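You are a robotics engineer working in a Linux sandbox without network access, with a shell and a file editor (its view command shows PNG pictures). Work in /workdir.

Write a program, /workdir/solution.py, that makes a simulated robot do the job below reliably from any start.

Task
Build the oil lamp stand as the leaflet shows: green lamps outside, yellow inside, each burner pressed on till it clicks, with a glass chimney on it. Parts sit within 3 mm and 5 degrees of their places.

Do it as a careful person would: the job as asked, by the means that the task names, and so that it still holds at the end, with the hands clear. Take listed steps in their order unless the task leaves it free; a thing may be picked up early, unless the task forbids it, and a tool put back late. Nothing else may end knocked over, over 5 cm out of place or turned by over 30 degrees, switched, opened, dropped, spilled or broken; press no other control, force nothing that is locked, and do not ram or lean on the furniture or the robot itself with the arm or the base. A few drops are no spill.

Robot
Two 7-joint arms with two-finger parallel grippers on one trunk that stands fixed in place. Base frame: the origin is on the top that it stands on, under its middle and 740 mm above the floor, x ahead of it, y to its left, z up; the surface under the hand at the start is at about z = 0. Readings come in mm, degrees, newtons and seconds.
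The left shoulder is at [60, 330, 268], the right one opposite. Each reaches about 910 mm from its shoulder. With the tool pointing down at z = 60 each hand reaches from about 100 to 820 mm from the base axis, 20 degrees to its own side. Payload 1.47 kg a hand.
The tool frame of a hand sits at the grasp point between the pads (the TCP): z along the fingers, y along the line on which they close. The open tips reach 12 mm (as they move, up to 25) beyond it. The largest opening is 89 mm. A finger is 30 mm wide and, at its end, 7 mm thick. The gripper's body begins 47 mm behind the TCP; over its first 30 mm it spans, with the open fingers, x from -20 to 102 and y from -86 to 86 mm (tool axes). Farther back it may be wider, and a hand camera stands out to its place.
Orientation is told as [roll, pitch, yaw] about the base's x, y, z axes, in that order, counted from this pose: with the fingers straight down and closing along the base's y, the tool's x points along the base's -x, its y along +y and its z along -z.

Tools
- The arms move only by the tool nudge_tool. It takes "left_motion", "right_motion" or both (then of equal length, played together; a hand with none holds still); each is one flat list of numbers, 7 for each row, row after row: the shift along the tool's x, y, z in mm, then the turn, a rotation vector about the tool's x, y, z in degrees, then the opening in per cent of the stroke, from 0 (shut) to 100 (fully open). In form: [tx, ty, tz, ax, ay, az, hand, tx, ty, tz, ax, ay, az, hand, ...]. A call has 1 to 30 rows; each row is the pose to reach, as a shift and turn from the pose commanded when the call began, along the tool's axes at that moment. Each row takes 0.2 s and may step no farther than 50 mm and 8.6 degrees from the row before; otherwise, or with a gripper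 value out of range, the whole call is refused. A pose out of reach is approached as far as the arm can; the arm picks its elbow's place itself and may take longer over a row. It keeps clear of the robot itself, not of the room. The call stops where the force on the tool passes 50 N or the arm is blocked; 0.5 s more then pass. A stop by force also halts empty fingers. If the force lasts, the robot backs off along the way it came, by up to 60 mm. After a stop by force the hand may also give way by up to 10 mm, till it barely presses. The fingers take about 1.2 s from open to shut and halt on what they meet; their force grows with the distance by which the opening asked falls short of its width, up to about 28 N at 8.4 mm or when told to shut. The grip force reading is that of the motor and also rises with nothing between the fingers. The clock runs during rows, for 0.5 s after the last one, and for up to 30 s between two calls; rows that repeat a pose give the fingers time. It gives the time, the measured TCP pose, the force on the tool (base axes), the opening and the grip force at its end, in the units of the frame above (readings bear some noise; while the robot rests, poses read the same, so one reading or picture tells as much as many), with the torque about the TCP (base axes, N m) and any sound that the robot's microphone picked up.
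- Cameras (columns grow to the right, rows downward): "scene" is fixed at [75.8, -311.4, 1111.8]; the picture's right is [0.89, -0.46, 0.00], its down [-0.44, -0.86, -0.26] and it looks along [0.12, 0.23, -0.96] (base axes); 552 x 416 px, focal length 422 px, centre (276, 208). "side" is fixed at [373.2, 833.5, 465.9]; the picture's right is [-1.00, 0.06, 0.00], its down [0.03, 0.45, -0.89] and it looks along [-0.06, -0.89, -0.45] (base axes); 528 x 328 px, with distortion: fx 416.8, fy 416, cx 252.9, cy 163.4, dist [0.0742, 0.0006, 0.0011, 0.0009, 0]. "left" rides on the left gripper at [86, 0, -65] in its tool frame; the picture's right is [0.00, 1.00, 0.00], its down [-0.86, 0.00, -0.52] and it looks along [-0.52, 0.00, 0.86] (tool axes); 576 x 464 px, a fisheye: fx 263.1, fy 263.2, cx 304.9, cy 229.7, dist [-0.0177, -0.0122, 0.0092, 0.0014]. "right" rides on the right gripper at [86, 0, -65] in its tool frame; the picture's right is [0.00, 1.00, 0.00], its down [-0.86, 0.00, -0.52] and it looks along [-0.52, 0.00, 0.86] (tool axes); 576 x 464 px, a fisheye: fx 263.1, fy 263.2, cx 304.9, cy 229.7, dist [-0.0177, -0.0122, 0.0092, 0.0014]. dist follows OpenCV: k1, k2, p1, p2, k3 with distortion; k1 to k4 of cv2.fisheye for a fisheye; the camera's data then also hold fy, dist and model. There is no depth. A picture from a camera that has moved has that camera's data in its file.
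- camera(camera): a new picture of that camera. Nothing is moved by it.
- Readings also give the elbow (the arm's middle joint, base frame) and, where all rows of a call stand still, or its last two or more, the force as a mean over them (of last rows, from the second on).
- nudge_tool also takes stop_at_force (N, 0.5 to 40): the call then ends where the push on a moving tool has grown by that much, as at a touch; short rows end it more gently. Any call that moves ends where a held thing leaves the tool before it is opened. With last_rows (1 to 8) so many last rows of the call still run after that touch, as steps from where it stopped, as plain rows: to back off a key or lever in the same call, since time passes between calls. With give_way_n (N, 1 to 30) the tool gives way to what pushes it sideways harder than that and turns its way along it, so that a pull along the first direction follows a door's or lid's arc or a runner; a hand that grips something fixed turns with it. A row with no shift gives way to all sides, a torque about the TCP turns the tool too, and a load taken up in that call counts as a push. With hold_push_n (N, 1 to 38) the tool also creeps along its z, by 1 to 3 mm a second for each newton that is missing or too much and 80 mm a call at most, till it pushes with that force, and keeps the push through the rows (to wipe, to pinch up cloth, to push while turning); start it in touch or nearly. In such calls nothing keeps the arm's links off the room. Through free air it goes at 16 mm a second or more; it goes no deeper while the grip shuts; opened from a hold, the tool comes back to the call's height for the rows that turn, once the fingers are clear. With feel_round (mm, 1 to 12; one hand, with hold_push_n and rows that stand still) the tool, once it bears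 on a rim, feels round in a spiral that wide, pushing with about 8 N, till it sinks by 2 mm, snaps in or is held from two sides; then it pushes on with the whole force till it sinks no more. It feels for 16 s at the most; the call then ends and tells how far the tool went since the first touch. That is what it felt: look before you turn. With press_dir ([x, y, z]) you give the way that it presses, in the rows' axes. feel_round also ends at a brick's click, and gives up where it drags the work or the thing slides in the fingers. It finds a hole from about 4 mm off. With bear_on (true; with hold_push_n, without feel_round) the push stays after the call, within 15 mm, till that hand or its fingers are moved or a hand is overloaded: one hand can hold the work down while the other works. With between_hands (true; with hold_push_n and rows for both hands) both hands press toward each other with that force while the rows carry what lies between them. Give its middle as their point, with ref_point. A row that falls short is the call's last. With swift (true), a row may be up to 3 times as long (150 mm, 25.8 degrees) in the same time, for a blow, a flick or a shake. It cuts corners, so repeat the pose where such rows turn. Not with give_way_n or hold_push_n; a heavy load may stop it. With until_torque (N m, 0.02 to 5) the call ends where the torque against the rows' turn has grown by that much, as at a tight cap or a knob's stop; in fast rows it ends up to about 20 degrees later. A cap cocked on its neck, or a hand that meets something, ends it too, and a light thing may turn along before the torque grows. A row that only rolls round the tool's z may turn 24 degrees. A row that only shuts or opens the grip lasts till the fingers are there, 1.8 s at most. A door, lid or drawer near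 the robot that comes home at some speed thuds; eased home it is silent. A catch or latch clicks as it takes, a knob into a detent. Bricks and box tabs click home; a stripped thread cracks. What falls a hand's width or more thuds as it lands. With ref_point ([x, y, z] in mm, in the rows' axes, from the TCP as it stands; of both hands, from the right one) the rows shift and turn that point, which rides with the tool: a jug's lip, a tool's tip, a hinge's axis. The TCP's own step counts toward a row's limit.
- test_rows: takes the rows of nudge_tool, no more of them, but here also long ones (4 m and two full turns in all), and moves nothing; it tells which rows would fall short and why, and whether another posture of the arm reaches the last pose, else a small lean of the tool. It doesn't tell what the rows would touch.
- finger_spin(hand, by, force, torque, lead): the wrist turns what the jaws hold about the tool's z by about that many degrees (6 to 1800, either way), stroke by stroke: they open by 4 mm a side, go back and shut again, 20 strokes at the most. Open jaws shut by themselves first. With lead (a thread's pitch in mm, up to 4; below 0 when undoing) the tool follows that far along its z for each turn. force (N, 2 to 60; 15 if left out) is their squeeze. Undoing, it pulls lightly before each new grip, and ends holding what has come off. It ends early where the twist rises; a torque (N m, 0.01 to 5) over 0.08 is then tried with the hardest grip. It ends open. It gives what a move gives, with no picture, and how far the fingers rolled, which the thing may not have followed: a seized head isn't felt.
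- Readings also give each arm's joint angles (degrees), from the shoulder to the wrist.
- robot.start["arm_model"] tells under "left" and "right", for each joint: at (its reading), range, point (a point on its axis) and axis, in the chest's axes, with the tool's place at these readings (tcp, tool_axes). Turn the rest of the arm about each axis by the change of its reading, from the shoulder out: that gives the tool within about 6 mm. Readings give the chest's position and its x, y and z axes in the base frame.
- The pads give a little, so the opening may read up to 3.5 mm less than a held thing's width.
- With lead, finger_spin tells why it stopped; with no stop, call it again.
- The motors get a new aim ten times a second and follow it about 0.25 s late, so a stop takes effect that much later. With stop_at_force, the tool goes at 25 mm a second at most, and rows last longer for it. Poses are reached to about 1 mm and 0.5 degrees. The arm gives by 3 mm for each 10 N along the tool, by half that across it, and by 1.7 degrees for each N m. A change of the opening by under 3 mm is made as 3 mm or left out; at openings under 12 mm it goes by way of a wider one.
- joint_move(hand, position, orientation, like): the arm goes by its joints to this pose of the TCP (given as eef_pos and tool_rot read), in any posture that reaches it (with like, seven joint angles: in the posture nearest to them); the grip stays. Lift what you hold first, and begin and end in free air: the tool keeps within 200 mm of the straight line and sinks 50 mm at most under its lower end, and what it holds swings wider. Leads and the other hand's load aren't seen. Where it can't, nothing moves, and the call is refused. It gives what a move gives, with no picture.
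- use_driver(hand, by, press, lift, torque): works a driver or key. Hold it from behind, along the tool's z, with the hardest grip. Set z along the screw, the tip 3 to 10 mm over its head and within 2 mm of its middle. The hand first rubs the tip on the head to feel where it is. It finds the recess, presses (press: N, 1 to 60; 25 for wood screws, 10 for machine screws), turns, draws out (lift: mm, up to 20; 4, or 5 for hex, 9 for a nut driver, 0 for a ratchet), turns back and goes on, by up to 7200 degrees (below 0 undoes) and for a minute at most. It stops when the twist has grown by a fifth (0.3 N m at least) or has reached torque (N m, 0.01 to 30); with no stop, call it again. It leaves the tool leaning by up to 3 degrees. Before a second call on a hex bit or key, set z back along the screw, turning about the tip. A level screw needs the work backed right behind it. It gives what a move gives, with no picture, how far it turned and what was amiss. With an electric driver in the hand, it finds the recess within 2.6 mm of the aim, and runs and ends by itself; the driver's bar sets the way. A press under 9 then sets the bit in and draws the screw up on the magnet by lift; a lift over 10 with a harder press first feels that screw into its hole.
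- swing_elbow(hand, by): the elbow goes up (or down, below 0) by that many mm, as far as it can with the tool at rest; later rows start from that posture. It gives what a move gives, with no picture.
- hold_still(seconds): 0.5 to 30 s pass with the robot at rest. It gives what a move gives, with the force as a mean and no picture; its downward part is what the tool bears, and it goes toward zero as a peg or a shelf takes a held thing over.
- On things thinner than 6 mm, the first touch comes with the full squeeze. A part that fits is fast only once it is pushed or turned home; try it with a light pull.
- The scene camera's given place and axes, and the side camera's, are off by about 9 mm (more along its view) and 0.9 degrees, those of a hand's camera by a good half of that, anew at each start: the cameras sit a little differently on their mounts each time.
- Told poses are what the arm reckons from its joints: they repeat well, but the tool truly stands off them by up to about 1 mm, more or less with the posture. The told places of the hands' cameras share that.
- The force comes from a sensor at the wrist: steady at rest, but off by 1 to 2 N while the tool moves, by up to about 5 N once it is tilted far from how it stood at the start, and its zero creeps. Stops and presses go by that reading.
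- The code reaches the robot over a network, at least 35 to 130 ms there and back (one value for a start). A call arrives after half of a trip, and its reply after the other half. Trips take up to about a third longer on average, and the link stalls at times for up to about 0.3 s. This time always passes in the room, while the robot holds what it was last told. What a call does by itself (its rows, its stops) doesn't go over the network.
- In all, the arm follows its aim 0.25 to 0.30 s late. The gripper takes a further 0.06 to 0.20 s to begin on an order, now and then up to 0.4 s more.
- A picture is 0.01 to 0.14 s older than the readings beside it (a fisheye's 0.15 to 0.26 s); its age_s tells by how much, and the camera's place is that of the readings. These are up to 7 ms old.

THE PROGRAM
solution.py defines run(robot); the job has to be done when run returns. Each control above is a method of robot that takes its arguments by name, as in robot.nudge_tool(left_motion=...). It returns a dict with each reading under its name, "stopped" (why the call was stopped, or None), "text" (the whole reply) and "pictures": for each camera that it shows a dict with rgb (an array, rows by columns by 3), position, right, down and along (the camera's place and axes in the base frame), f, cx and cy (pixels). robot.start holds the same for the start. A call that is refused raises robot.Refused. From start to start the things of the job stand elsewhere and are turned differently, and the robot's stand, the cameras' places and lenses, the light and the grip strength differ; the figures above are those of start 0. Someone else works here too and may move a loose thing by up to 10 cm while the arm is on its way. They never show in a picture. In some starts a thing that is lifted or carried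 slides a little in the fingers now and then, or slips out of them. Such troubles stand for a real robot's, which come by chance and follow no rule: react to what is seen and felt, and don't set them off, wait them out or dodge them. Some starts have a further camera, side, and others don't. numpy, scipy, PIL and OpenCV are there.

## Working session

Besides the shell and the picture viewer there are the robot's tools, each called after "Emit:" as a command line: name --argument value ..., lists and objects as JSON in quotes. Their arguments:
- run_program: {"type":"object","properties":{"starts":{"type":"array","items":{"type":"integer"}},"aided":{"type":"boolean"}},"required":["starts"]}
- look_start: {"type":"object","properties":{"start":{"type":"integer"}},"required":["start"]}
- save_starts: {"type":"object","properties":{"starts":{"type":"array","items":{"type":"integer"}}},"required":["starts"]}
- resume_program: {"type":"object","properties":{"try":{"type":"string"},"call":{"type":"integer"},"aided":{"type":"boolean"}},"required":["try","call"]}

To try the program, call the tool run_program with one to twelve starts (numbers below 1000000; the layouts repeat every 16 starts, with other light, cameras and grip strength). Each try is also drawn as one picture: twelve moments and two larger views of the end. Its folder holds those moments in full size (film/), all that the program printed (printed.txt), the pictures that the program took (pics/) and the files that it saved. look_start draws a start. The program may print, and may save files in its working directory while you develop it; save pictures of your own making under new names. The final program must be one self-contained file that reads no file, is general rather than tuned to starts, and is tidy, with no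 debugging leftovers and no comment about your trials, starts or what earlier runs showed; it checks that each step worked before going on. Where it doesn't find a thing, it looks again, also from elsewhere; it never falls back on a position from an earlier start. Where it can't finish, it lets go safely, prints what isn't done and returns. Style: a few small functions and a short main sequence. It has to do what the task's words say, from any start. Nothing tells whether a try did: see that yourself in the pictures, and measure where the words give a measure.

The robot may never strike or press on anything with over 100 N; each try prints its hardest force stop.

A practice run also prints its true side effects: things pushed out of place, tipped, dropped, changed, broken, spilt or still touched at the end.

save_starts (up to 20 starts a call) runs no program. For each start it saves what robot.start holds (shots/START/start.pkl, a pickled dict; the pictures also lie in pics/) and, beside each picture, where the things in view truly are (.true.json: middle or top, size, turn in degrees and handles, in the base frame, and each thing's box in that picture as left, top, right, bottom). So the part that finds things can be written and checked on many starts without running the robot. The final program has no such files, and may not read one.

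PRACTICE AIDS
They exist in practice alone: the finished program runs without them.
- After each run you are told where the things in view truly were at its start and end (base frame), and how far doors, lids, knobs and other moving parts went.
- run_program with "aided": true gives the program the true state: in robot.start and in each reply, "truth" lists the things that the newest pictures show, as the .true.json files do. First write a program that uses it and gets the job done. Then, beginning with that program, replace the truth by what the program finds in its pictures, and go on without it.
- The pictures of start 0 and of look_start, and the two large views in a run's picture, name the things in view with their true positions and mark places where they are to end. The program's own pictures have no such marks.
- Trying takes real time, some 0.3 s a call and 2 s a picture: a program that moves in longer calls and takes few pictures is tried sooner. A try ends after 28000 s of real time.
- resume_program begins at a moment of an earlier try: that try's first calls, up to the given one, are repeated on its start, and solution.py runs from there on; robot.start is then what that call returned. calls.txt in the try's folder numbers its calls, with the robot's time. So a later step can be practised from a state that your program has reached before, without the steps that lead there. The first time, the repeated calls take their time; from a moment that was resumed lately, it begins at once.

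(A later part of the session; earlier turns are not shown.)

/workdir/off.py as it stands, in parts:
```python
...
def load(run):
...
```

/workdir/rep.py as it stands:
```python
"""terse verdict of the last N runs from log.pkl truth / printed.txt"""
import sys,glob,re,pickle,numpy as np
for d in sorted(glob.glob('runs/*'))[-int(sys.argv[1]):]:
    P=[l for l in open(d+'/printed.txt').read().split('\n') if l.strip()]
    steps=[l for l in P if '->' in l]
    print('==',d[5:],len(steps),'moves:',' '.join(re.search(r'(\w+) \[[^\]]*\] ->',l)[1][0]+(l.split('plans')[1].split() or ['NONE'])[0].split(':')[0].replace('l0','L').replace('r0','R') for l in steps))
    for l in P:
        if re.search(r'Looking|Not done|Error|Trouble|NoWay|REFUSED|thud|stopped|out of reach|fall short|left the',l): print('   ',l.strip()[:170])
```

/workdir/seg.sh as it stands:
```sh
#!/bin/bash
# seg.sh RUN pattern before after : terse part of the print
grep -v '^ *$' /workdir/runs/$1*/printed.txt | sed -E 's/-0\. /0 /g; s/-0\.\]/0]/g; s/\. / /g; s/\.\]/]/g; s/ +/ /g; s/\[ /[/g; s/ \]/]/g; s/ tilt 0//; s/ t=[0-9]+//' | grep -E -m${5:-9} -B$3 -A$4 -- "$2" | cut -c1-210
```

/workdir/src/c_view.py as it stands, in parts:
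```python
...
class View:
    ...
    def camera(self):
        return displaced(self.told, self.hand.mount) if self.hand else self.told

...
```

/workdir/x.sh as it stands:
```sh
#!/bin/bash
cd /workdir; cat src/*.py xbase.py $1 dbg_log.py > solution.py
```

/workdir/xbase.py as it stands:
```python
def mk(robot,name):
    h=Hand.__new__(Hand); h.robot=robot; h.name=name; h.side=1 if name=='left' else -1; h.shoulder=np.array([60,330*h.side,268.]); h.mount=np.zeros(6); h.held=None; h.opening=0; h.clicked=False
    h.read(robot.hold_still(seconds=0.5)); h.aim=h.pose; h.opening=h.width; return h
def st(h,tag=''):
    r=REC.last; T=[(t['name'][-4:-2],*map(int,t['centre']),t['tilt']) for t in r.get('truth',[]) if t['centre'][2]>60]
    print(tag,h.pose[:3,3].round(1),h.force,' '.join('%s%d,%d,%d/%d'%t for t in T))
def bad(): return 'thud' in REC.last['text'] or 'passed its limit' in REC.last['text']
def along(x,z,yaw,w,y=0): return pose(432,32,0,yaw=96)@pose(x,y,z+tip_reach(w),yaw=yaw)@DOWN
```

Emit:
run_program --starts '[32,33,34,35,37,39,40,41]' --aided true

```text
start 32: the program ran to its end; ended at 639 s after 450 calls; force stops 0; side effects: pelita burner3 is still touched; picture: runs/031_start32/film.png
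truly, at the start (base frame, mm): stand foot middle [448.0, -87.0, 30.0], turned -68.0 degrees; bamboo post middle [349.0, 397.0, 44.0], turned 100.0 degrees; bamboo post middle [279.0, -325.0, 44.0], turned -121.0 degrees; bamboo rail middle [277.0, 26.0, 8.0], turned -91.0 degrees; lamp tank middle [151.0, -477.0, 29.0], turned 70.0 degrees; lamp chimney middle [255.0, -426.0, 28.0], turned -115.0 degrees; lamp tank middle [145.0, 249.0, 29.0], turned -102.0 degrees; lamp chimney middle [507.0, 205.0, 28.0], turned 27.0 degrees; lamp tank middle [431.0, -421.0, 29.0], turned 63.0 degrees; lamp chimney middle [119.0, 109.0, 28.0], turned -103.0 degrees; lamp tank middle [201.0, 378.0, 29.0], turned -53.0 degrees; lamp chimney middle [155.0, -369.0, 28.0], turned 138.0 degrees; wick burner middle [412.0, 226.0, 17.0], turned -140.0 degrees; wick burner middle [246.0, -217.0, 17.0], turned 60.0 degrees; wick burner middle [314.0, 280.0, 17.0], turned 124.0 degrees; wick burner middle [298.0, -549.0, 17.0], turned 24.0 degrees
truly, at the end (base frame, mm): stand foot middle [448.0, -87.0, 30.0], turned -68.0 degrees; bamboo post middle [385.0, 73.0, 72.0], turned 54.0 degrees; bamboo post middle [513.0, -246.0, 72.0], turned -123.0 degrees; bamboo rail middle [450.0, -87.0, 98.0], turned -68.0 degrees; lamp tank middle [532.0, -66.0, 29.0], turned -53.0 degrees; lamp chimney middle [255.0, -426.0, 28.0], turned -115.0 degrees; lamp tank middle [158.0, 273.0, 24.0], turned 111.0 degrees; lamp chimney middle [507.0, 205.0, 28.0], turned 27.0 degrees; lamp tank middle [464.0, -124.0, 121.0], turned 117.0 degrees; lamp chimney middle [119.0, 109.0, 28.0], turned -103.0 degrees; lamp tank middle [290.0, 117.0, 24.0], turned -138.0 degrees; lamp chimney middle [155.0,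 -369.0, 28.0], turned 138.0 degrees; wick burner middle [121.0, 259.0, 24.0], turned 111.0 degrees; wick burner middle [464.0, -124.0, 160.0], turned 46.0 degrees; wick burner middle [316.0, 88.0, 24.0], turned 42.0 degrees; wick burner middle [176.0, -528.0, 328.0], turned 24.0 degrees

start 33: the program ran to its end; ended at 463 s after 342 calls; force stops 0; side effects: pelita burner2 on the floor; picture: runs/031_start33/film.png
truly, at the start (base frame, mm): stand foot middle [386.0, -16.0, 30.0], turned -84.0 degrees; bamboo post middle [516.0, -48.0, 44.0], turned -122.0 degrees; bamboo post middle [138.0, -432.0, 44.0], turned -83.0 degrees; bamboo rail middle [189.0, 12.0, 8.0], turned -99.0 degrees; lamp tank middle [255.0, -300.0, 29.0], turned 76.0 degrees; lamp chimney middle [164.0, -250.0, 28.0], turned -127.0 degrees; lamp tank middle [200.0, 272.0, 29.0], turned -16.0 degrees; lamp chimney middle [361.0, 413.0, 28.0], turned -175.0 degrees; lamp tank middle [324.0, -377.0, 29.0], turned -164.0 degrees; lamp chimney middle [497.0, 135.0, 28.0], turned -103.0 degrees; lamp tank middle [396.0, 319.0, 29.0], turned -171.0 degrees; lamp chimney middle [556.0, -298.0, 28.0], turned 75.0 degrees; wick burner middle [524.0, 22.0, 17.0], turned 87.0 degrees; wick burner middle [519.0, -157.0, 17.0], turned 169.0 degrees; wick burner middle [260.0, 368.0, 17.0], turned 154.0 degrees; wick burner middle [441.0, -332.0, 17.0], turned 130.0 degrees
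truly, at the end (base frame, mm): stand foot middle [385.0, -17.0, 30.0], turned -84.0 degrees; bamboo post middle [368.0, 153.0, 72.0], turned -114.0 degrees; bamboo post middle [403.0, -189.0, 72.0], turned 20.0 degrees; bamboo rail middle [386.0, -19.0, 98.0], turned -84.0 degrees; lamp tank middle [131.0, -34.0, 24.0], turned 100.0 degrees; lamp chimney middle [164.0, -250.0, 28.0], turned -127.0 degrees; lamp tank middle [313.0, -123.0, 24.0], turned 165.0 degrees; lamp chimney middle [361.0, 413.0, 28.0], turned -175.0 degrees; lamp tank middle [412.0, -294.0, 24.0], turned 159.0 degrees; lamp chimney middle [497.0, 135.0, 28.0], turned -103.0 degrees; lamp tank middle [368.0, 96.0, 128.0], turned -163.0 degrees; lamp chimney middle [556.0, -298.0, 28.0], turned 75.0 degrees; wick burner middle [524.0, 22.0, 17.0], turned 87.0 degrees; wick burner middle [519.0, -157.0, 17.0], turned 169.0 degrees; wick burner middle [682.0, 2207.0, -726.0], turned 152.0 degrees; wick burner middle [442.0, -333.0, 17.0], turned 129.0 degrees

start 34: the program ran to its end; ended at 548 s after 360 calls; force stops 0; side effects: pelita tank3 is still touched; picture: runs/031_start34/film.png
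truly, at the start (base frame, mm): stand foot middle [431.0, 32.0, 30.0], turned -84.0 degrees; bamboo post middle [547.0, 433.0, 44.0], turned -10.0 degrees; bamboo post middle [279.0, -121.0, 44.0], turned -63.0 degrees; bamboo rail middle [294.0, 127.0, 8.0], turned -91.0 degrees; lamp tank middle [515.0, -316.0, 29.0], turned -111.0 degrees; lamp chimney middle [494.0, -221.0, 28.0], turned -84.0 degrees; lamp tank middle [470.0, 293.0, 29.0], turned 141.0 degrees; lamp chimney middle [211.0, 380.0, 28.0], turned 91.0 degrees; lamp tank middle [176.0, -24.0, 29.0], turned -24.0 degrees; lamp chimney middle [122.0, 170.0, 28.0], turned -67.0 degrees; lamp tank middle [389.0, 600.0, 29.0], turned 157.0 degrees; lamp chimney middle [86.0, -224.0, 28.0], turned 108.0 degrees; wick burner middle [474.0, 489.0, 17.0], turned -154.0 degrees; wick burner middle [175.0, -404.0, 17.0], turned -90.0 degrees; wick burner middle [345.0, 441.0, 17.0], turned -158.0 degrees; wick burner middle [99.0, -121.0, 17.0], turned 43.0 degrees
truly, at the end (base frame, mm): stand foot middle [431.0, 32.0, 30.0], turned -84.0 degrees; bamboo post middle [413.0, 204.0, 72.0], turned -41.0 degrees; bamboo post middle [450.0, -139.0, 72.0], turned -76.0 degrees; bamboo rail middle [430.0, 33.0, 98.0], turned -84.0 degrees; lamp tank middle [515.0, -316.0, 29.0], turned -111.0 degrees; lamp chimney middle [494.0, -221.0, 28.0], turned -84.0 degrees; lamp tank middle [470.0, 293.0, 29.0], turned 141.0 degrees; lamp chimney middle [211.0, 380.0, 28.0], turned 91.0 degrees; lamp tank middle [176.0, -24.0, 29.0], turned -24.0 degrees; lamp chimney middle [122.0, 170.0, 28.0], turned -67.0 degrees; lamp tank middle [175.0, 529.0, 313.0], turned 161.0 degrees; lamp chimney middle [86.0, -224.0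, 28.0], turned 108.0 degrees; wick burner middle [474.0, 489.0, 17.0], turned -154.0 degrees; wick burner middle [175.0, -404.0, 17.0], turned -90.0 degrees; wick burner middle [345.0, 441.0, 17.0], turned -158.0 degrees; wick burner middle [99.0, -121.0, 17.0], turned 43.0 degrees

start 35: the program ran to its end; ended at 736 s after 535 calls; force stops 0; side effects: none; picture: runs/031_start35/film.png
truly, at the start (base frame, mm): stand foot middle [417.0, -248.0, 30.0], turned -91.0 degrees; bamboo post middle [285.0, -110.0, 44.0], turned -117.0 degrees; bamboo post middle [411.0, -617.0, 44.0], turned 17.0 degrees; bamboo rail middle [192.0, -264.0, 8.0], turned -89.0 degrees; lamp tank middle [228.0, -509.0, 29.0], turned -117.0 degrees; lamp chimney middle [115.0, -462.0, 28.0], turned 149.0 degrees; lamp tank middle [413.0, 163.0, 29.0], turned -88.0 degrees; lamp chimney middle [559.0, 54.0, 28.0], turned 123.0 degrees; lamp tank middle [425.0, -523.0, 29.0], turned 102.0 degrees; lamp chimney middle [324.0, 191.0, 28.0], turned -7.0 degrees; lamp tank middle [536.0, -69.0, 29.0], turned -158.0 degrees; lamp chimney middle [155.0, -601.0, 28.0], turned 83.0 degrees; wick burner middle [208.0, 27.0, 17.0], turned -67.0 degrees; wick burner middle [351.0, -506.0, 17.0], turned -121.0 degrees; wick burner middle [185.0, 100.0, 17.0], turned 107.0 degrees; wick burner middle [511.0, -282.0, 17.0], turned 88.0 degrees
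truly, at the end (base frame, mm): stand foot middle [417.0, -248.0, 30.0], turned -91.0 degrees; bamboo post middle [333.0, -70.0, 26.0], turned 143.0 degrees; bamboo post middle [420.0, -76.0, 72.0], turned -24.0 degrees; bamboo rail middle [192.0, -264.0, 8.0], turned -89.0 degrees; lamp tank middle [228.0, -509.0, 29.0], turned -117.0 degrees; lamp chimney middle [115.0, -462.0, 28.0], turned 149.0 degrees; lamp tank middle [413.0, 163.0, 29.0], turned -88.0 degrees; lamp chimney middle [559.0, 54.0, 28.0], turned 123.0 degrees; lamp tank middle [425.0, -523.0, 29.0], turned 102.0 degrees; lamp chimney middle [324.0, 191.0, 28.0], turned -7.0 degrees; lamp tank middle [536.0, -69.0, 29.0], turned -158.0 degrees; lamp chimney middle [155.0, -601.0, 28.0], turned 83.0 degrees; wick burner middle [208.0, 27.0, 17.0], turned -67.0 degrees; wick burner middle [351.0, -506.0, 17.0], turned -121.0 degrees; wick burner middle [185.0, 100.0, 17.0], turned 107.0 degrees; wick burner middle [511.0, -282.0, 17.0], turned 88.0 degrees

start 37: the program ran to its end; ended at 610 s after 435 calls; force stops 0; side effects: pelita burner1 is still touched; picture: runs/031_start37/film.png
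truly, at the start (base frame, mm): stand foot middle [397.0, -57.0, 30.0], turned -92.0 degrees; bamboo post middle [109.0, 243.0, 44.0], turned -53.0 degrees; bamboo post middle [511.0, -159.0, 44.0], turned 75.0 degrees; bamboo rail middle [178.0, -15.0, 8.0], turned -101.0 degrees; lamp tank middle [419.0, -500.0, 29.0], turned 19.0 degrees; lamp chimney middle [253.0, -505.0, 28.0], turned 89.0 degrees; lamp tank middle [371.0, 480.0, 29.0], turned -100.0 degrees; lamp chimney middle [526.0, -41.0, 28.0], turned -143.0 degrees; lamp tank middle [175.0, -274.0, 29.0], turned -6.0 degrees; lamp chimney middle [191.0, 301.0, 28.0], turned 92.0 degrees; lamp tank middle [484.0, 429.0, 29.0], turned 65.0 degrees; lamp chimney middle [408.0, -375.0, 28.0], turned -152.0 degrees; wick burner middle [474.0, 279.0, 17.0], turned -33.0 degrees; wick burner middle [565.0, -434.0, 17.0], turned -159.0 degrees; wick burner middle [256.0, 386.0, 17.0], turned -156.0 degrees; wick burner middle [502.0, -247.0, 17.0], turned -165.0 degrees
truly, at the end (base frame, mm): stand foot middle [397.0, -56.0, 30.0], turned -92.0 degrees; bamboo post middle [403.0, 115.0, 72.0], turned -89.0 degrees; bamboo post middle [391.0, -228.0, 72.0], turned 76.0 degrees; bamboo rail middle [398.0, -57.0, 98.0], turned -92.0 degrees; lamp tank middle [478.0, -78.0, 24.0], turned 12.0 degrees; lamp chimney middle [253.0, -505.0, 28.0], turned 89.0 degrees; lamp tank middle [399.0, -18.0, 121.0], turned -172.0 degrees; lamp chimney middle [526.0, -58.0, 28.0], turned -124.0 degrees; lamp tank middle [396.0, -96.0, 121.0], turned -173.0 degrees; lamp chimney middle [191.0, 301.0, 28.0], turned 92.0 degrees; lamp tank middle [533.0, -4.0, 24.0], turned 50.0 degrees; lamp chimney middle [408.0, -375.0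, 28.0], turned -152.0 degrees; wick burner middle [399.0, -18.0, 160.0], turned -75.0 degrees; wick burner middle [175.0, -529.0, 328.0], turned -159.0 degrees; wick burner middle [563.0, -28.0, 24.0], turned -130.0 degrees; wick burner middle [396.0, -96.0, 160.0], turned -27.0 degrees

start 39: the program ran to its end; ended at 625 s after 426 calls; force stops 0; side effects: none; picture: runs/031_start39/film.png
truly, at the start (base frame, mm): stand foot middle [368.0, -123.0, 30.0], turned -92.0 degrees; bamboo post middle [407.0, 264.0, 44.0], turned 65.0 degrees; bamboo post middle [486.0, -169.0, 44.0], turned -140.0 degrees; bamboo rail middle [202.0, -104.0, 8.0], turned 76.0 degrees; lamp tank middle [285.0, -443.0, 29.0], turned 69.0 degrees; lamp chimney middle [226.0, -369.0, 28.0], turned 84.0 degrees; lamp tank middle [231.0, 335.0, 29.0], turned 137.0 degrees; lamp chimney middle [326.0, 212.0, 28.0], turned 43.0 degrees; lamp tank middle [622.0, -431.0, 29.0], turned -56.0 degrees; lamp chimney middle [494.0, 143.0, 28.0], turned 155.0 degrees; lamp tank middle [497.0, 299.0, 29.0], turned 59.0 degrees; lamp chimney middle [294.0, -531.0, 28.0], turned -10.0 degrees; wick burner middle [88.0, 123.0, 17.0], turned 179.0 degrees; wick burner middle [479.0, -639.0, 17.0], turned 1.0 degrees; wick burner middle [184.0, 165.0, 17.0], turned -166.0 degrees; wick burner middle [490.0, -446.0, 17.0], turned 164.0 degrees
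truly, at the end (base frame, mm): stand foot middle [368.0, -123.0, 30.0], turned -92.0 degrees; bamboo post middle [372.0, 49.0, 72.0], turned 84.0 degrees; bamboo post middle [362.0, -295.0, 72.0], turned -155.0 degrees; bamboo rail middle [368.0, -122.0, 98.0], turned 88.0 degrees; lamp tank middle [649.0, -453.0, 24.0], turned 108.0 degrees; lamp chimney middle [226.0, -369.0, 28.0], turned 84.0 degrees; lamp tank middle [491.0, -150.0, 24.0], turned -94.0 degrees; lamp chimney middle [326.0, 212.0, 28.0], turned 43.0 degrees; lamp tank middle [367.0, -162.0, 121.0], turned -105.0 degrees; lamp chimney middle [494.0, 143.0, 28.0], turned 155.0 degrees; lamp tank middle [569.0, -16.0, 33.0], turned 50.0 degrees; lamp chimney middle [294.0, -531.0, 28.0], turned -10.0 degrees; wick burner middle [452.0, -147.0, 24.0], turned 86.0 degrees; wick burner middle [447.0, -687.0, 17.0], turned -3.0 degrees; wick burner middle [592.0, -17.0, 64.0], turned -147.0 degrees; wick burner middle [367.0, -162.0, 160.0], turned -148.0 degrees

start 40: the program ran to its end; ended at 526 s after 373 calls; force stops 1, the hardest at 325 N; side effects: none; picture: runs/031_start40/film.png
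truly, at the start (base frame, mm): stand foot middle [354.0, 9.0, 30.0], turned -86.0 degrees; bamboo post middle [477.0, 221.0, 44.0], turned 174.0 degrees; bamboo post middle [502.0, -52.0, 44.0], turned 72.0 degrees; bamboo rail middle [201.0, 13.0, 8.0], turned 90.0 degrees; lamp tank middle [282.0, -268.0, 29.0], turned 174.0 degrees; lamp chimney middle [361.0, -271.0, 28.0], turned 149.0 degrees; lamp tank middle [346.0, 511.0, 29.0], turned 86.0 degrees; lamp chimney middle [567.0, 268.0, 28.0], turned 127.0 degrees; lamp tank middle [500.0, -153.0, 29.0], turned 164.0 degrees; lamp chimney middle [155.0, 263.0, 28.0], turned 83.0 degrees; lamp tank middle [257.0, 297.0, 29.0], turned 61.0 degrees; lamp chimney middle [505.0, -225.0, 28.0], turned 63.0 degrees; wick burner middle [431.0, 367.0, 17.0], turned 63.0 degrees; wick burner middle [313.0, -377.0, 17.0], turned 150.0 degrees; wick burner middle [251.0, 416.0, 17.0], turned -96.0 degrees; wick burner middle [537.0, -374.0, 17.0], turned -101.0 degrees
truly, at the end (base frame, mm): stand foot middle [379.0, 9.0, 30.0], turned -85.0 degrees; bamboo post middle [363.0, 180.0, 72.0], turned -174.0 degrees; bamboo post middle [395.0, -162.0, 72.0], turned 65.0 degrees; bamboo rail middle [379.0, 9.0, 98.0], turned 96.0 degrees; lamp tank middle [556.0, -1.0, 24.0], turned 80.0 degrees; lamp chimney middle [361.0, -271.0, 28.0], turned 149.0 degrees; lamp tank middle [376.0, 48.0, 121.0], turned 16.0 degrees; lamp chimney middle [567.0, 268.0, 28.0], turned 127.0 degrees; lamp tank middle [553.0, -219.0, 24.0], turned -77.0 degrees; lamp chimney middle [155.0, 263.0, 28.0], turned 83.0 degrees; lamp tank middle [466.0, 40.0, 24.0], turned 62.0 degrees; lamp chimney middle [504.0, -225.0, 28.0], turned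 62.0 degrees; wick burner middle [200.0, -81.0, 15.0], turned 174.0 degrees; wick burner middle [313.0, -377.0, 17.0], turned 150.0 degrees; wick burner middle [500.0, 22.0, 24.0], turned -118.0 degrees; wick burner middle [537.0, -374.0, 17.0], turned -101.0 degrees

start 41: the program ran to its end; ended at 1570 s after 1105 calls; force stops 0; side effects: pelita glass3 is still touched; picture: runs/031_start41/film.png
truly, at the start (base frame, mm): stand foot middle [399.0, -63.0, 30.0], turned -92.0 degrees; bamboo post middle [532.0, -36.0, 44.0], turned 126.0 degrees; bamboo post middle [509.0, -456.0, 44.0], turned -96.0 degrees; bamboo rail middle [293.0, -68.0, 8.0], turned -88.0 degrees; lamp tank middle [439.0, -359.0, 29.0], turned -25.0 degrees; lamp chimney middle [539.0, -229.0, 28.0], turned -15.0 degrees; lamp tank middle [397.0, 361.0, 29.0], turned -61.0 degrees; lamp chimney middle [496.0, 280.0, 28.0], turned -39.0 degrees; lamp tank middle [186.0, -342.0, 29.0], turned -80.0 degrees; lamp chimney middle [239.0, 204.0, 28.0], turned -79.0 degrees; lamp tank middle [207.0, 27.0, 29.0], turned -118.0 degrees; lamp chimney middle [287.0, -331.0, 28.0], turned 18.0 degrees; wick burner middle [342.0, 450.0, 17.0], turned 16.0 degrees; wick burner middle [84.0, -172.0, 17.0], turned 78.0 degrees; wick burner middle [355.0, 221.0, 17.0], turned 64.0 degrees; wick burner middle [225.0, -566.0, 17.0], turned -77.0 degrees
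truly, at the end (base frame, mm): stand foot middle [399.0, -63.0, 30.0], turned -92.0 degrees; bamboo post middle [405.0, 109.0, 72.0], turned 126.0 degrees; bamboo post middle [394.0, -235.0, 72.0], turned -67.0 degrees; bamboo rail middle [400.0, -63.0, 98.0], turned -92.0 degrees; lamp tank middle [397.0, -180.0, 121.0], turned 5.0 degrees; lamp chimney middle [400.0, -102.0, 181.0], turned 31.0 degrees; lamp tank middle [402.0, -24.0, 121.0], turned -104.0 degrees; lamp chimney middle [404.0, 53.0, 181.0], turned -70.0 degrees; lamp tank middle [399.0, -102.0, 121.0], turned -125.0 degrees; lamp chimney middle [402.0, -24.0, 181.0], turned -92.0 degrees; lamp tank middle [404.0, 54.0, 121.0], turned -78.0 degrees; lamp chimney middle [173.0, -530.0, 331.0], turned -27.0 degrees; wick burner middle [404.0, 54.0, 160.0], turned -48.0 degrees; wick burner middle [399.0, -102.0, 160.0], turned -11.0 degrees; wick burner middle [402.0, -24.0, 160.0], turned 66.0 degrees; wick burner middle [397.0, -180.0, 160.0], turned -3.0 degrees
```

```bash
cd /workdir && python3 rep.py 8; for s in 32 33 37 39 40; do echo "=== $s"; ./seg.sh 031_start$s 'thud' 9 1 1; done
```

```text
== 031_start32 11 moves: pL pR rR tl-15 tl-15 tR tr15 bL bL bR bR
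    [385] nudge_tool ['stopped in row 6 (left hand): the held thing left the tool; the commanded pose is now the measured one']
    [412] nudge_tool ['heard: thud']
    [413] nudge_tool ['heard: thud, thud']
    Looking again: the tank is not where it was.
== 031_start33 8 moves: pL pr-15 rL tL tl-15 tR tR bL
    [317] nudge_tool ['heard: thud, thud, thud, thud']
    [318] nudge_tool ['heard: thud, thud, thud, thud']
    [337] nudge_tool ['stopped in row 2 (left hand): the held thing left the tool; the commanded pose is now the measured one']
    Looking again: the burner doesn't click.
== 031_start34 5 moves: pL pR rL rL tL
    Looking again: the rail doesn't go onto its seat.
    Looking again: the tank doesn't go onto its seat.
    Looking again: the tank is not where it was.
    Looking again: the tank is not where it was.
    Looking again: the tank is not where it was.
    Looking again: the tank is not where it was.
== 031_start35 2 moves: pR pR
    [124] nudge_tool ['stopped in row 6 (right hand): the held thing left the tool; the commanded pose is now the measured one']
    Looking again: the right hand was held up on its way.
    Looking again: no post can be brought to its place.
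    Looking again: no post can be brought to its place.
    Looking again: no post can be brought to its place.
    Looking again: no post can be brought to its place.
    Looking again: no post can be brought to its place.
== 031_start37 11 moves: pl-30 pR rR tL tL tr-15 tR bL bL bR bR
    [397] nudge_tool ['heard: thud, thud']
    [412] nudge_tool ['stopped in row 6 (right hand): the held thing left the tool; the commanded pose is now the measured one']
    Looking again: the tank is not where it was.
== 031_start39 11 moves: pL pR rR tL tl-15 tR tR bL bL bR bR
    [410] nudge_tool ['heard: snap, thud, thud, thud']
    Looking again: the burner is not in the right hand.
== 031_start40 9 moves: pL pR rL tL tL tR tR bL bL
    [368] nudge_tool ['heard: thud, thud, thud', 'stopped in row 2 (left hand): the force on the tool passed its limit at 325 N (the readings are from after the stop); the co
    [369] nudge_tool ['heard: thud']
    Looking again: the burner doesn't click.
== 031_start41 20 moves: pL pR rR tL tL tr-15 tR bL bL br15 bR cL cL cL cL cR cR cR cR cR
    [330] nudge_tool ['stopped in row 4 (left hand): the held thing left the tool; the commanded pose is now the measured one']
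    Looking again: the chimney doesn't go onto its seat.
    Looking again: the chimney doesn't go onto its seat.
    Looking again: the chimney is not where it was.
    Looking again: the chimney is not where it was.
    Looking again: the chimney is not where it was.
    Looking again: the chimney is not where it was.
=== 32
 [385] nudge_tool ['stopped in row 6 (left hand): the held thing left the tool; the commanded pose is now the measured one']
 see burner [0.3 -0.5 -2.3 -0.7 1 0] 0.71 err[0.2 0.8 -1.5] [388]
burner [247 -217] -> [464 -123 144] [388] plans r0:5 l0:7
 see burner [-0.2 0.5 0 0 0 0] 0.75 err[0.4 0.8 -0.5] [398]
 grip 42.4 [0.8 1 0] [401]
 see burner [0.6 0.4 -0.7 0 1.7 0] 0.61 err[0.6 -0.3 -1.2] [403]
 see burner [1.4 0.3 -1 0 -0.1 0] 0.54 err[0.9 -0.9 -1] [409]
 slid [0.8 0 -0.3 0 -1.8 0]
 see tank [0.1 0.6 0 0 0 0] 0.76 err[1 -0.1 0] [409]
 [412] nudge_tool ['heard: thud']
 touch [-0.8 -0.2 0.6 0.2 0.1 0.1] [0.8 0.4 -0.2] [412]
=== 33
 see tank [0.6 0.2 -0.7 0.4 -0.2 0] 0.75 err[0 -0.8 -0.7] [293]
burner [259 368] -> [373 100 144] [293] plans l0:5 l15:10
 see burner [0.5 0 0 0 0 0] 0.8 err[-0.5 -0.3 -0.5] [302]
 grip 43.2 [0.4 0.9 0.6] [305]
 see burner [0.2 0.2 -1.7 0 1.7 0] 0.66 err[-0.9 0.3 -2.2] [307]
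 see burner [-0.3 0.2 -1 0 1.6 0] 0.57 err[0.2 1.2 -0.9] [313]
 slid [-0.5 0 0.6 0 -0.1 0]
 see tank [0 0.1 0 0 0 0] 0.69 err[0.2 0.8 0] [313]
 touch [-0.1 0.3 -0.3 0 0.1 -0.1] [0.1 0.6 0.1] [316]
 [317] nudge_tool ['heard: thud, thud, thud, thud']
 [318] nudge_tool ['heard: thud, thud, thud, thud']
=== 37
 see burner [-0.1 -0.5 -1.3 -0.4 -0.1 0] 0.57 err[-0.3 -0.7 -0.5] [372]
burner [502 -247] -> [396 -95 144] [372] plans r0:6 l15:22
 see burner [0 -0.1 0 0 0 0] 0.8 err[0.2 -0.4 -0.5] [382]
 grip 42.4 [-0.9 1.2 0.5] [385]
 see burner [-0.8 0.4 1 0 0.4 0] 0.71 err[0.7 -0.8 0.5] [387]
 see burner [0.3 0.3 -0.7 0 -0.2 0] 0.52 err[0.4 -0.2 -1.3] [393]
 slid [1.2 -0.1 -1.7 0 -0.7 0]
 see tank [-0.4 -0.6 0 0 0 0] 0.78 err[0.3 -0.7 0] [393]
 touch [0.1 0.1 0.6 0 0 0] [-0.8 1.1 0.1] [396]
 [397] nudge_tool ['heard: thud, thud']
 [0 -0.1 0] [0 0 0] [0 0 0]
=== 39
 touch [-0.1 -0.1 -0.4 0 0.1 -0.4] [-0.7 0.8 0.2] [397]
 [0.1 0.1 0] [0 0 0] [0 0 0]
 [-0.4 -0.2 -1] [-0.2 0 -1] [0.1 0.2 -0.1]
 [-0.4 -0.2 -2] [0 -0.1 -1.8] [0.2 0 0.1]
 [-0.4 -0.2 -3.1] [0.3 0.1 -2] [0.2 0.3 1.9]
 [-0.9 -0.4 -4.4] [-0.3 -0.6 -2] [0.4 0.5 4.1]
 [-1.3 -0.4 -6.1] [-0.4 -0.4 -2.1] [0.5 -0.4 5.9]
 [-1.8 -0.7 -8.3] [-0.2 -0.5 -2.2] [-0.7 0.2 9.5]
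 [-2.7 -1 -10.8] [0 -0.2 -2.7] [-0.8 -0.5 14.4]
 [410] nudge_tool ['heard: snap, thud, thud, thud']
 [-3.6 -1.4 -13.3] [-0.7 -0.1 -3.4] [0.2 0.1 16]
=== 40
 see tank [0.2 -0.2 0 0 0 0] 0.75 err[-0.3 0.2 0] [353]
 touch [-0.2 0.1 0.1 -0.1 -0.4 -0.2] [0.4 0.3 -0.5] [356]
 [-0.1 0 0.1] [0 0 0] [0 0 0]
 [-0.3 0.3 -1] [-1.1 0.2 -0.9] [-0.2 -0.2 -0.2]
 [-0.3 0.3 -2] [-0.6 0.1 -1.4] [-0.3 -0.2 2.5]
 [-0.3 0.4 -3.2] [-0.4 -0.2 -1.4] [-0.7 0.3 4.1]
 [-0.8 1 -4.8] [-0.3 -0.1 -1.5] [-0.8 -0.8 7]
 [-1.3 1.4 -6.7] [-0.5 0 -1.6] [-0.4 -0.6 10.1]
 [-1.9 1.9 -9.2] [-0.7 0.2 -1.7] [0.2 -0.5 12.9]
 [368] nudge_tool ['heard: thud, thud, thud', 'stopped in row 2 (left hand): the force on the tool passed its limit at 325 N (the readings are from after the stop); the commanded pose is now the measured one']
 [369] nudge_tool ['heard: thud']
```

```bash
cd /workdir && for r in 019 020 021 022 023 024 025 026; do echo "== $r"; grep -v '^ *$' runs/$r*/printed.txt | grep -B3 -A2 -m1 -E 'thud|passed its' | sed -E 's/ +/ /g' | cut -c1-200; done; tail -n 30 ex6.py ex7.py | cut -c1-200
```

```text
== 019
== 020
== 021
start [443.1 -84.3 238.9] [-0.6 -0.1 0.1] po413,204,72/0 po449,-139,72/0 ra431,32,98/0 ta443,-84,121/0 ta428,71,121/0 ta435,-6,121/0 ta419,148,121/0
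-117 [442.7 -84.2 173.8] [-1.2 -0.7 29.2] po413,204,72/0 po449,-139,71/0 ra431,32,98/0 ta443,-84,121/0 ta428,70,121/0 ta435,-6,121/0 ta419,148,121/0
 [21] nudge_tool ['heard: thud']
 [22] nudge_tool ['heard: thud']
-39 [431.5 -13.3 177.8] [-0.9 0. 28.7] po411,204,72/0 po448,-139,72/0 ra430,32,98/0 ta442,-86,121/0 ta434,-11,125/64
== 022
== 023
 [5] nudge_tool ['heard: thud, thud, thud']
0 1 5 [-2.9 -0.9 2.7] fo431,32,30/0 po413,204,72/0 po449,-139,72/0 ra431,32,98/0
0 1 10 [-5.8 -1.8 4.1] fo431,32,30/0 po414,204,72/0 po450,-139,72/0 ra433,33,98/0
== 024
== 025
== 026
0.7 5 1.9 8.0; 0.7 12 1.8 17.0; 0.7 20 2.6 29.0; 1.4 5 3.1 8.0; 1.4 12 3.3 18.0; 1.4 20 5.8 30.0; 2 5 3.8 8.0; 2 12 4.8 18.0; 2 20 5.8 29.0; 3 5 3.9 8.0; 3 12 6.2 18.0; 3 20 6.0 29.0; [139] nudge_tool
3 20 270 [ 0.5 4.9 27.3] [443.7 -84.1 173.9] ra432,32,98/0 ta443,-86,121/0 ta436,-6,121/0
3 20 315 [-4. 2. 29.5] [444.2 -84. 174. ] ra432,32,98/0 ta444,-86,121/0 ta437,-6,121/0
==> ex6.py <==
def jm(hand,q):
    q=np.array(q,float); m=hand.place_of(q)
    like=[-q[1],(q[0]-480)/5,0,205-q[0]/4.8,0,80,q[3]-180]
    try:
        r=hand.robot.joint_move(hand=hand.name,position=[float(v) for v in m[:3,3]],orientation=[0,float(q[4]),float(wrap(heading(m)))],like=[float(v) for v in like])
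        hand.read(r); hand.aim=hand.pose
        print(hand.name,q,r['clock'],hand.joints.round(),difference(m,hand.pose).round(1)); return True
    except hand.robot.Refused as e: print(hand.name,q,'REFUSED',e)
def run(robot):
    hands=[Hand(robot,n) for n in ('left','right')]
    views=[View(robot.start['pictures']['scene'])]+[View(robot.start['pictures'][h.name],h) for h in hands]
    score,leaflet=find_leaflet(views); print(score,leaflet[:2,3],heading(leaflet))
    room=Room(hands,leaflet)
    for h in hands:
        p=h.polar(); h.follow(h.arc([p,[p[0],p[1],340,p[3],0],[300,p[1],340,p[3],0]]))
        jm(h,(230,60,340,90,0))
    robot.camera(camera='scene')
    for hand in hands:
        spots = [(340, 60, 290, 90, 0)] + [(520, azimuth, 290, 90, 0) for azimuth in (45,15,-15,-45)]+[(330, -60, 290, 90, 0)]
        spots += [(340, azimuth, 290, 250, 0) for azimuth in (-65,-35,0,35,70)]
        for spot in map(np.array, spots):
            while spot[0] > 240 and room_for(hand, room, [hand.place_of(spot)])[0] < 30: spot[0] -= 40
            if jm(hand,spot): hand.look()
        jm(hand,(230,60,340,90,0))

==> ex7.py <==
def run(robot):
    h=mk(robot,'left'); st(h)
    h.glide(raised(h.aim,-4)); st(h)
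    g=h.aim
    for k in range(1,20):
        h.play([raised(g,-k)]*2); st(h,k)
        if h.force[2]>25: break
```

```bash
cd /workdir && python3 - <<'E'
import pickle,glob,cv2,numpy as np
L=pickle.load(open(glob.glob('runs/028_start21/log.pkl')[0],'rb'))
ims=[(i,l) for i,l in enumerate(L) if l[0]=='camera' and i>365]
print([(i,l[1]['camera'],[ (t['centre'],t['tilt']) for t in l[2].get('truth',[]) if 'burner' in t['name'] and t['tilt']>20]) for i,l in ims][-4:])
i,l=ims[-1]; a=list(l[2]['pictures'].values())[0]['rgb']; i,l=ims[-2]; b=list(l[2]['pictures'].values())[0]['rgb']
cv2.imwrite('v/a.png',cv2.resize(np.hstack([b[120:400,160:450],a[120:400,160:450]])[...,::-1],None,fx=2,fy=2,interpolation=cv2.INTER_CUBIC))
E
```

```text
[(447, 'right', [([507.0, 314.0, 15.0], 144)]), (456, 'left', [([507.0, 314.0, 15.0], 144)]), (461, 'left', [([508.0, 314.0, 15.0], 144)]), (467, 'left', [([498.0, 352.0, 72.0], 144)])]
```

View /workdir/v/a.png

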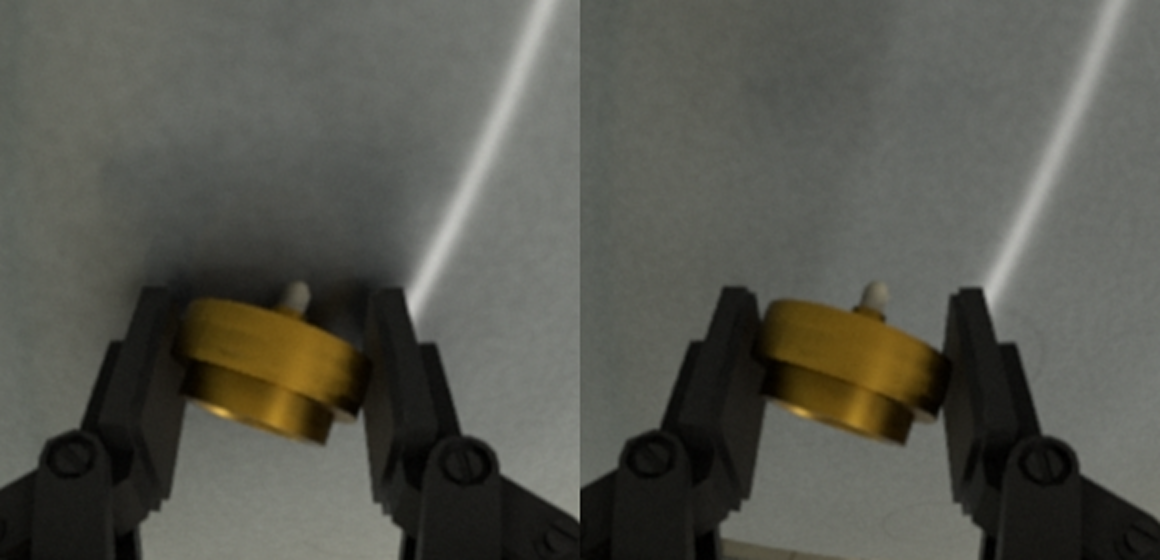

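```bash
cd /workdir && python3 - <<'E'
import pickle,glob,numpy as np
np.set_printoptions(suppress=True,linewidth=200,precision=2)
for s,a,b in((32,409,414),(33,313,319),(37,393,398)):
    L=pickle.load(open(f'runs/031_start{s}/log.pkl','rb')); print('==',s)
    for i in range(a,b+1):
        k,kw,r=L[i]
        hn='left' if 'left_motion' in kw or 'left' in (kw.get('hand'),kw.get('camera')) else 'right'
        m=np.array(kw.get(hn+'_motion',[0]*7)).reshape(-1,7)
        print(i,k[:5],len(m),m[-1],r.get('clock'),r.get(hn+'_eef_pos'),r.get(hn+'_force'),r.get(hn+'_ft_torque'),r.get(hn+'_width'),[l for l in r['text'].split('\n') if 'heard' in l], len(r.get('truth') or []))
print(L[393][2]['truth'][:3])
E
cat ex10.py; grep -v '^ *$' runs/030*/printed.txt | tail -12 | cut -c1-250
```

```text
== 32
409 camer 1 [0 0 0 0 0 0 0] None None None None None [] 16
410 nudge 3 [39.31  0.47  0.14  0.1  -0.2   0.1   0.  ] 585.2 [465.3, -124.2, 229.9] [0.7, 0.7, -0.5] [-0.11, 0.1, -0.01] 42.4 [] 16
411 nudge 4 [ 0.64 -0.12 44.35 -0.2   0.05 -0.    0.  ] 586.6 [464.8, -123.3, 186.5] [0.8, 0.7, -0.8] [-0.12, 0.1, -0.01] 42.4 [] 16
412 nudge 8 [ 0.19  0.02 11.3   0.05  0.15 -0.05  0.  ] 588.9 [464.7, -123.8, 174.3] [0.8, 0.4, -0.2] [-0.06, 0.1, -0.01] 42.4 ['heard: thud'] 16
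413 nudge 1 [ 0.    0.    0.   -0.    0.    0.   59.68] 590.1 [464.8, -123.9, 174.5] [0.6, 0.7, -0.1] [-0.11, 0.08, -0.01] 53.2 ['heard: thud, thud'] 16
414 nudge 3 [  0.     0.06 -35.    -0.     0.     0.    59.68] 591.3 [464.8, -123.8, 210.1] [0.4, 1.5, 0.1] [-0.22, 0.05, -0.01] 53.2 [] 16
== 33
313 camer 1 [0 0 0 0 0 0 0] None None None None None [] 16
314 nudge 3 [40.29 -0.04  0.    0.2   0.2   0.1   0.  ] 428.7 [372.6, 99.4, 230.5] [0.3, 1.0, 0.0] [-0.16, 0.06, 0.0] 43.2 [] 16
315 nudge 4 [-0.43 -0.03 44.05 -0.   -0.05  0.05  0.  ] 430.0 [373.7, 100.1, 186.7] [0.2, 0.5, -0.1] [-0.09, 0.06, 0.01] 43.2 [] 16
316 nudge 8 [ 0.2   0.29 11.15 -0.   -0.05  0.05  0.  ] 432.1 [372.8, 99.9, 175.7] [0.1, 0.6, 0.1] [-0.1, 0.04, 0.0] 43.2 [] 16
317 nudge 1 [-0.    0.    0.    0.    0.   -0.   59.68] 433.1 [372.8, 99.9, 175.5] [0.1, 0.7, 0.2] [-0.12, 0.03, 0.0] 53.2 ['heard: thud, thud, thud, thud'] 16
318 nudge 3 [  0.12  -0.12 -35.     0.     0.    -0.    59.68] 434.2 [373.0, 100.1, 210.6] [0.6, 0.7, 0.1] [-0.11, 0.1, 0.0] 53.2 ['heard: thud, thud, thud, thud'] 16
319 nudge 2 [ 0.01  0.14  2.99 -0.2  -0.25 -0.   59.68] 435.2 [372.6, 100.0, 207.5] [0.5, 0.6, 0.1] [-0.1, 0.09, 0.0] 53.2 [] 16
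== 37
393 camer 1 [0 0 0 0 0 0 0] None None None None None [] 16
394 nudge 3 [39.6   0.58  0.    0.2  -0.1   0.1   0.  ] 554.9 [396.2, -95.9, 230.6] [-0.6, 0.8, 0.3] [-0.12, -0.1, 0.0] 42.4 [] 16
395 nudge 5 [ 0.16  0.11 45.1   0.1  -0.05 -0.    0.  ] 556.5 [396.3, -95.6, 185.6] [-0.6, 1.0, 0.3] [-0.14, -0.09, -0.01] 42.4 [] 16
396 nudge 8 [ 0.    0.04 10.95 -0.   -0.   -0.    0.  ] 558.7 [396.4, -95.5, 174.1] [-0.8, 1.1, 0.1] [-0.16, -0.12, 0.0] 42.4 [] 16
397 nudge 1 [ 0.   -0.    0.    0.    0.    0.   59.68] 559.9 [396.3, -95.5, 174.0] [-0.5, 1.1, 0.5] [-0.15, -0.09, -0.01] 53.2 ['heard: thud, thud'] 16
398 nudge 3 [ -0.06  -0.06 -35.     0.     0.     0.    59.68] 561.1 [396.7, -95.5, 209.6] [-0.8, 0.9, 0.3] [-0.13, -0.12, -0.01] 53.2 [] 16
[{'name': 'stand foot', 'centre': [397.0, -57.0, 30.0], 'size': [410.0, 100.0, 59.0], 'yaw': -92.0, 'tilt': 0, 'foot_top_z': [0.0, 59.0]}, {'name': 'bamboo post', 'centre': [403.0, 116.0, 72.0], 'size': [35.0, 35.0, 87.0], 'yaw': -85.0, 'tilt': 0, 'foot_top_z': [28.0, 115.0]}, {'name': 'bamboo post', 'centre': [390.0, -228.0, 72.0], 'size': [35.0, 35.0, 87.0], 'yaw': 75.0, 'tilt': 0, 'foot_top_z': [28.0, 115.0]}]
def go(h,ps):
    h.read(h.robot.nudge_tool(**h.rows(ps))); h.aim=ps[-1]
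def run(robot):
    h=mk(robot,'left'); h.opening=0; robot.camera(camera='scene'); up=h.aim; rng=np.random.default_rng(1); n=0
    for name,off,tilt in (('clean',0.0,0),('off',1.0,0),('tilt',0.3,3),('both',1.5,3)):
        for k in range(15):
            T={t['name']:np.array(t['centre']) for t in REC.last['truth'] if t['centre'][1]>130 and t['centre'][2]>110}
            a=rng.uniform(0,6.28); base=pose(*(T['lamp tank']-T['wick burner'])[:2]*0.5*(k>0))@up if off==0 else up
            if off==0: up=base
            p=pose(off*np.cos(a),off*np.sin(a))@base@pose(z=12)@pose(pitch=tilt*rng.choice([-1,1]))@pose(z=-12)
            go(h,[p]+[raised(p,-z) for z in np.arange(1.5,9.2,1.5)]+[raised(p,-9)]); f=h.force
            if bad(): st(h,'BAD down %s %d'%(name,k)); return
            go(h,[raised(p,-4),p,up,up])
            if bad(): st(h,'BAD up %s %d'%(name,k)); return
        print(name,f,end='; ')
    st(h,'end')
   [22] nudge_tool ['heard: thud, thud, thud, thud']
BAD up clean 9 [418.2 149.3 182.2] [ 0.3  0.2 -0.8] po411,203,72/0 po449,-138,72/0 ra429,32,98/0 ta416,148,121/0 rn418,148,171/0
```

```bash
cd /workdir && python3 - <<'E'
import pickle
L=pickle.load(open('runs/031_start32/log.pkl','rb'))
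open('ex11.py','w').write('''
def run(robot):
    r=robot.nudge_tool(**%r)
    print(r['text'])
    robot.camera(camera='scene')
    print([(t['name'][-4:],t['centre'],t['tilt']) for t in REC.last['truth'] if 'chim' not in t['name']])
'''%L[412][1])
E
./x.sh ex11.py; sed -n '410,414p' runs/031_start32/calls.txt | cut -c1-150
```

```text
410 585.2 s nudge_tool
411 586.6 s nudge_tool
412 588.9 s nudge_tool
413 590.1 s nudge_tool
414 591.3 s nudge_tool
```

Emit:
resume_program --try "031_start32" --call 411 --aided true

```text
start 32: the program ran to its end; ended at 589 s after 2 calls; force stops 0; side effects: pelita burner1 is still touched; picture: runs/032_start32/film.png
truly, at the start (base frame, mm): stand foot middle [448.0, -87.0, 30.0], turned -68.0 degrees; bamboo post middle [349.0, 397.0, 44.0], turned 100.0 degrees; bamboo post middle [279.0, -325.0, 44.0], turned -121.0 degrees; bamboo rail middle [277.0, 26.0, 8.0], turned -91.0 degrees; lamp tank middle [151.0, -477.0, 29.0], turned 70.0 degrees; lamp chimney middle [255.0, -426.0, 28.0], turned -115.0 degrees; lamp tank middle [145.0, 249.0, 29.0], turned -102.0 degrees; lamp chimney middle [507.0, 205.0, 28.0], turned 27.0 degrees; lamp tank middle [431.0, -421.0, 29.0], turned 63.0 degrees; lamp chimney middle [119.0, 109.0, 28.0], turned -103.0 degrees; lamp tank middle [201.0, 378.0, 29.0], turned -53.0 degrees; lamp chimney middle [155.0, -369.0, 28.0], turned 138.0 degrees; wick burner middle [412.0, 226.0, 17.0], turned -140.0 degrees; wick burner middle [246.0, -217.0, 17.0], turned 60.0 degrees; wick burner middle [314.0, 280.0, 17.0], turned 124.0 degrees; wick burner middle [298.0, -549.0, 17.0], turned 24.0 degrees
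truly, at the end (base frame, mm): stand foot middle [448.0, -87.0, 30.0], turned -68.0 degrees; bamboo post middle [385.0, 73.0, 72.0], turned 54.0 degrees; bamboo post middle [513.0, -246.0, 72.0], turned -123.0 degrees; bamboo rail middle [450.0, -87.0, 98.0], turned -68.0 degrees; lamp tank middle [555.0, -118.0, 32.0], turned -141.0 degrees; lamp chimney middle [255.0, -426.0, 28.0], turned -115.0 degrees; lamp tank middle [309.0, -98.0, 61.0], turned 14.0 degrees; lamp chimney middle [507.0, 205.0, 28.0], turned 27.0 degrees; lamp tank middle [464.0, -124.0, 121.0], turned 117.0 degrees; lamp chimney middle [119.0, 109.0, 28.0], turned -103.0 degrees; lamp tank middle [309.0, 21.0, 68.0], turned 123.0 degrees; lamp chimney middle [155.0, -369.0, 28.0], turned 138.0 degrees; wick burner middle [303.0, -105.0, 23.0], turned 50.0 degrees; wick burner middle [464.0, -124.0, 164.0], turned 45.0 degrees; wick burner middle [342.0, 31.0, 51.0], turned -63.0 degrees; wick burner middle [298.0, -549.0, 17.0], turned 24.0 degrees
```

```bash
cd /workdir && cat > ex11.py <<'E'
def run(robot):
    op=0
    def go(x,y,z,n=1):
        r=robot.nudge_tool(right_motion=[x,y,z,0,0,0,op]*n); robot.camera(camera='scene')
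        print(r['right_eef_pos'],r['right_force'],r['right_ft_torque'],' '.join('%s%d,%d,%d/%d/%d'%(t['name'][-4:-2],*t['centre'],t['tilt'],t['yaw']) for t in REC.last['truth'] if t['centre'][2]>60 and -150<t['centre'][1]<-80))
        return 'thud' in r['text']
    go(0.19,0.02,6)
    for k in range(18):
        if go(0,0,0.5): break
E
./x.sh ex11.py
```

```text
(no output)
```

Emit:
resume_program --try "031_start32" --call 411 --aided true

```text
start 32: the program ran to its end; ended at 605 s after 38 calls; force stops 0; side effects: pelita burner1 is still touched; picture: runs/033_start32/film.png
truly, at the start (base frame, mm): stand foot middle [448.0, -87.0, 30.0], turned -68.0 degrees; bamboo post middle [349.0, 397.0, 44.0], turned 100.0 degrees; bamboo post middle [279.0, -325.0, 44.0], turned -121.0 degrees; bamboo rail middle [277.0, 26.0, 8.0], turned -91.0 degrees; lamp tank middle [151.0, -477.0, 29.0], turned 70.0 degrees; lamp chimney middle [255.0, -426.0, 28.0], turned -115.0 degrees; lamp tank middle [145.0, 249.0, 29.0], turned -102.0 degrees; lamp chimney middle [507.0, 205.0, 28.0], turned 27.0 degrees; lamp tank middle [431.0, -421.0, 29.0], turned 63.0 degrees; lamp chimney middle [119.0, 109.0, 28.0], turned -103.0 degrees; lamp tank middle [201.0, 378.0, 29.0], turned -53.0 degrees; lamp chimney middle [155.0, -369.0, 28.0], turned 138.0 degrees; wick burner middle [412.0, 226.0, 17.0], turned -140.0 degrees; wick burner middle [246.0, -217.0, 17.0], turned 60.0 degrees; wick burner middle [314.0, 280.0, 17.0], turned 124.0 degrees; wick burner middle [298.0, -549.0, 17.0], turned 24.0 degrees
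truly, at the end (base frame, mm): stand foot middle [448.0, -87.0, 30.0], turned -68.0 degrees; bamboo post middle [384.0, 73.0, 72.0], turned 55.0 degrees; bamboo post middle [513.0, -246.0, 72.0], turned -121.0 degrees; bamboo rail middle [449.0, -86.0, 98.0], turned -68.0 degrees; lamp tank middle [493.0, -194.0, 121.0], turned 130.0 degrees; lamp chimney middle [255.0, -426.0, 28.0], turned -115.0 degrees; lamp tank middle [435.0, -50.0, 121.0], turned -131.0 degrees; lamp chimney middle [507.0, 205.0, 28.0], turned 27.0 degrees; lamp tank middle [464.0, -123.0, 121.0], turned 107.0 degrees; lamp chimney middle [119.0, 109.0, 28.0], turned -103.0 degrees; lamp tank middle [405.0, 22.0, 121.0], turned -84.0 degrees; lamp chimney middle [155.0, -369.0, 28.0], turned 138.0 degrees; wick burner middle [435.0, -50.0, 160.0], turned -167.0 degrees; wick burner middle [464.0, -124.0, 161.0], turned 45.0 degrees; wick burner middle [405.0, 22.0, 160.0], turned 107.0 degrees; wick burner middle [298.0, -549.0, 17.0], turned 24.0 degrees
```

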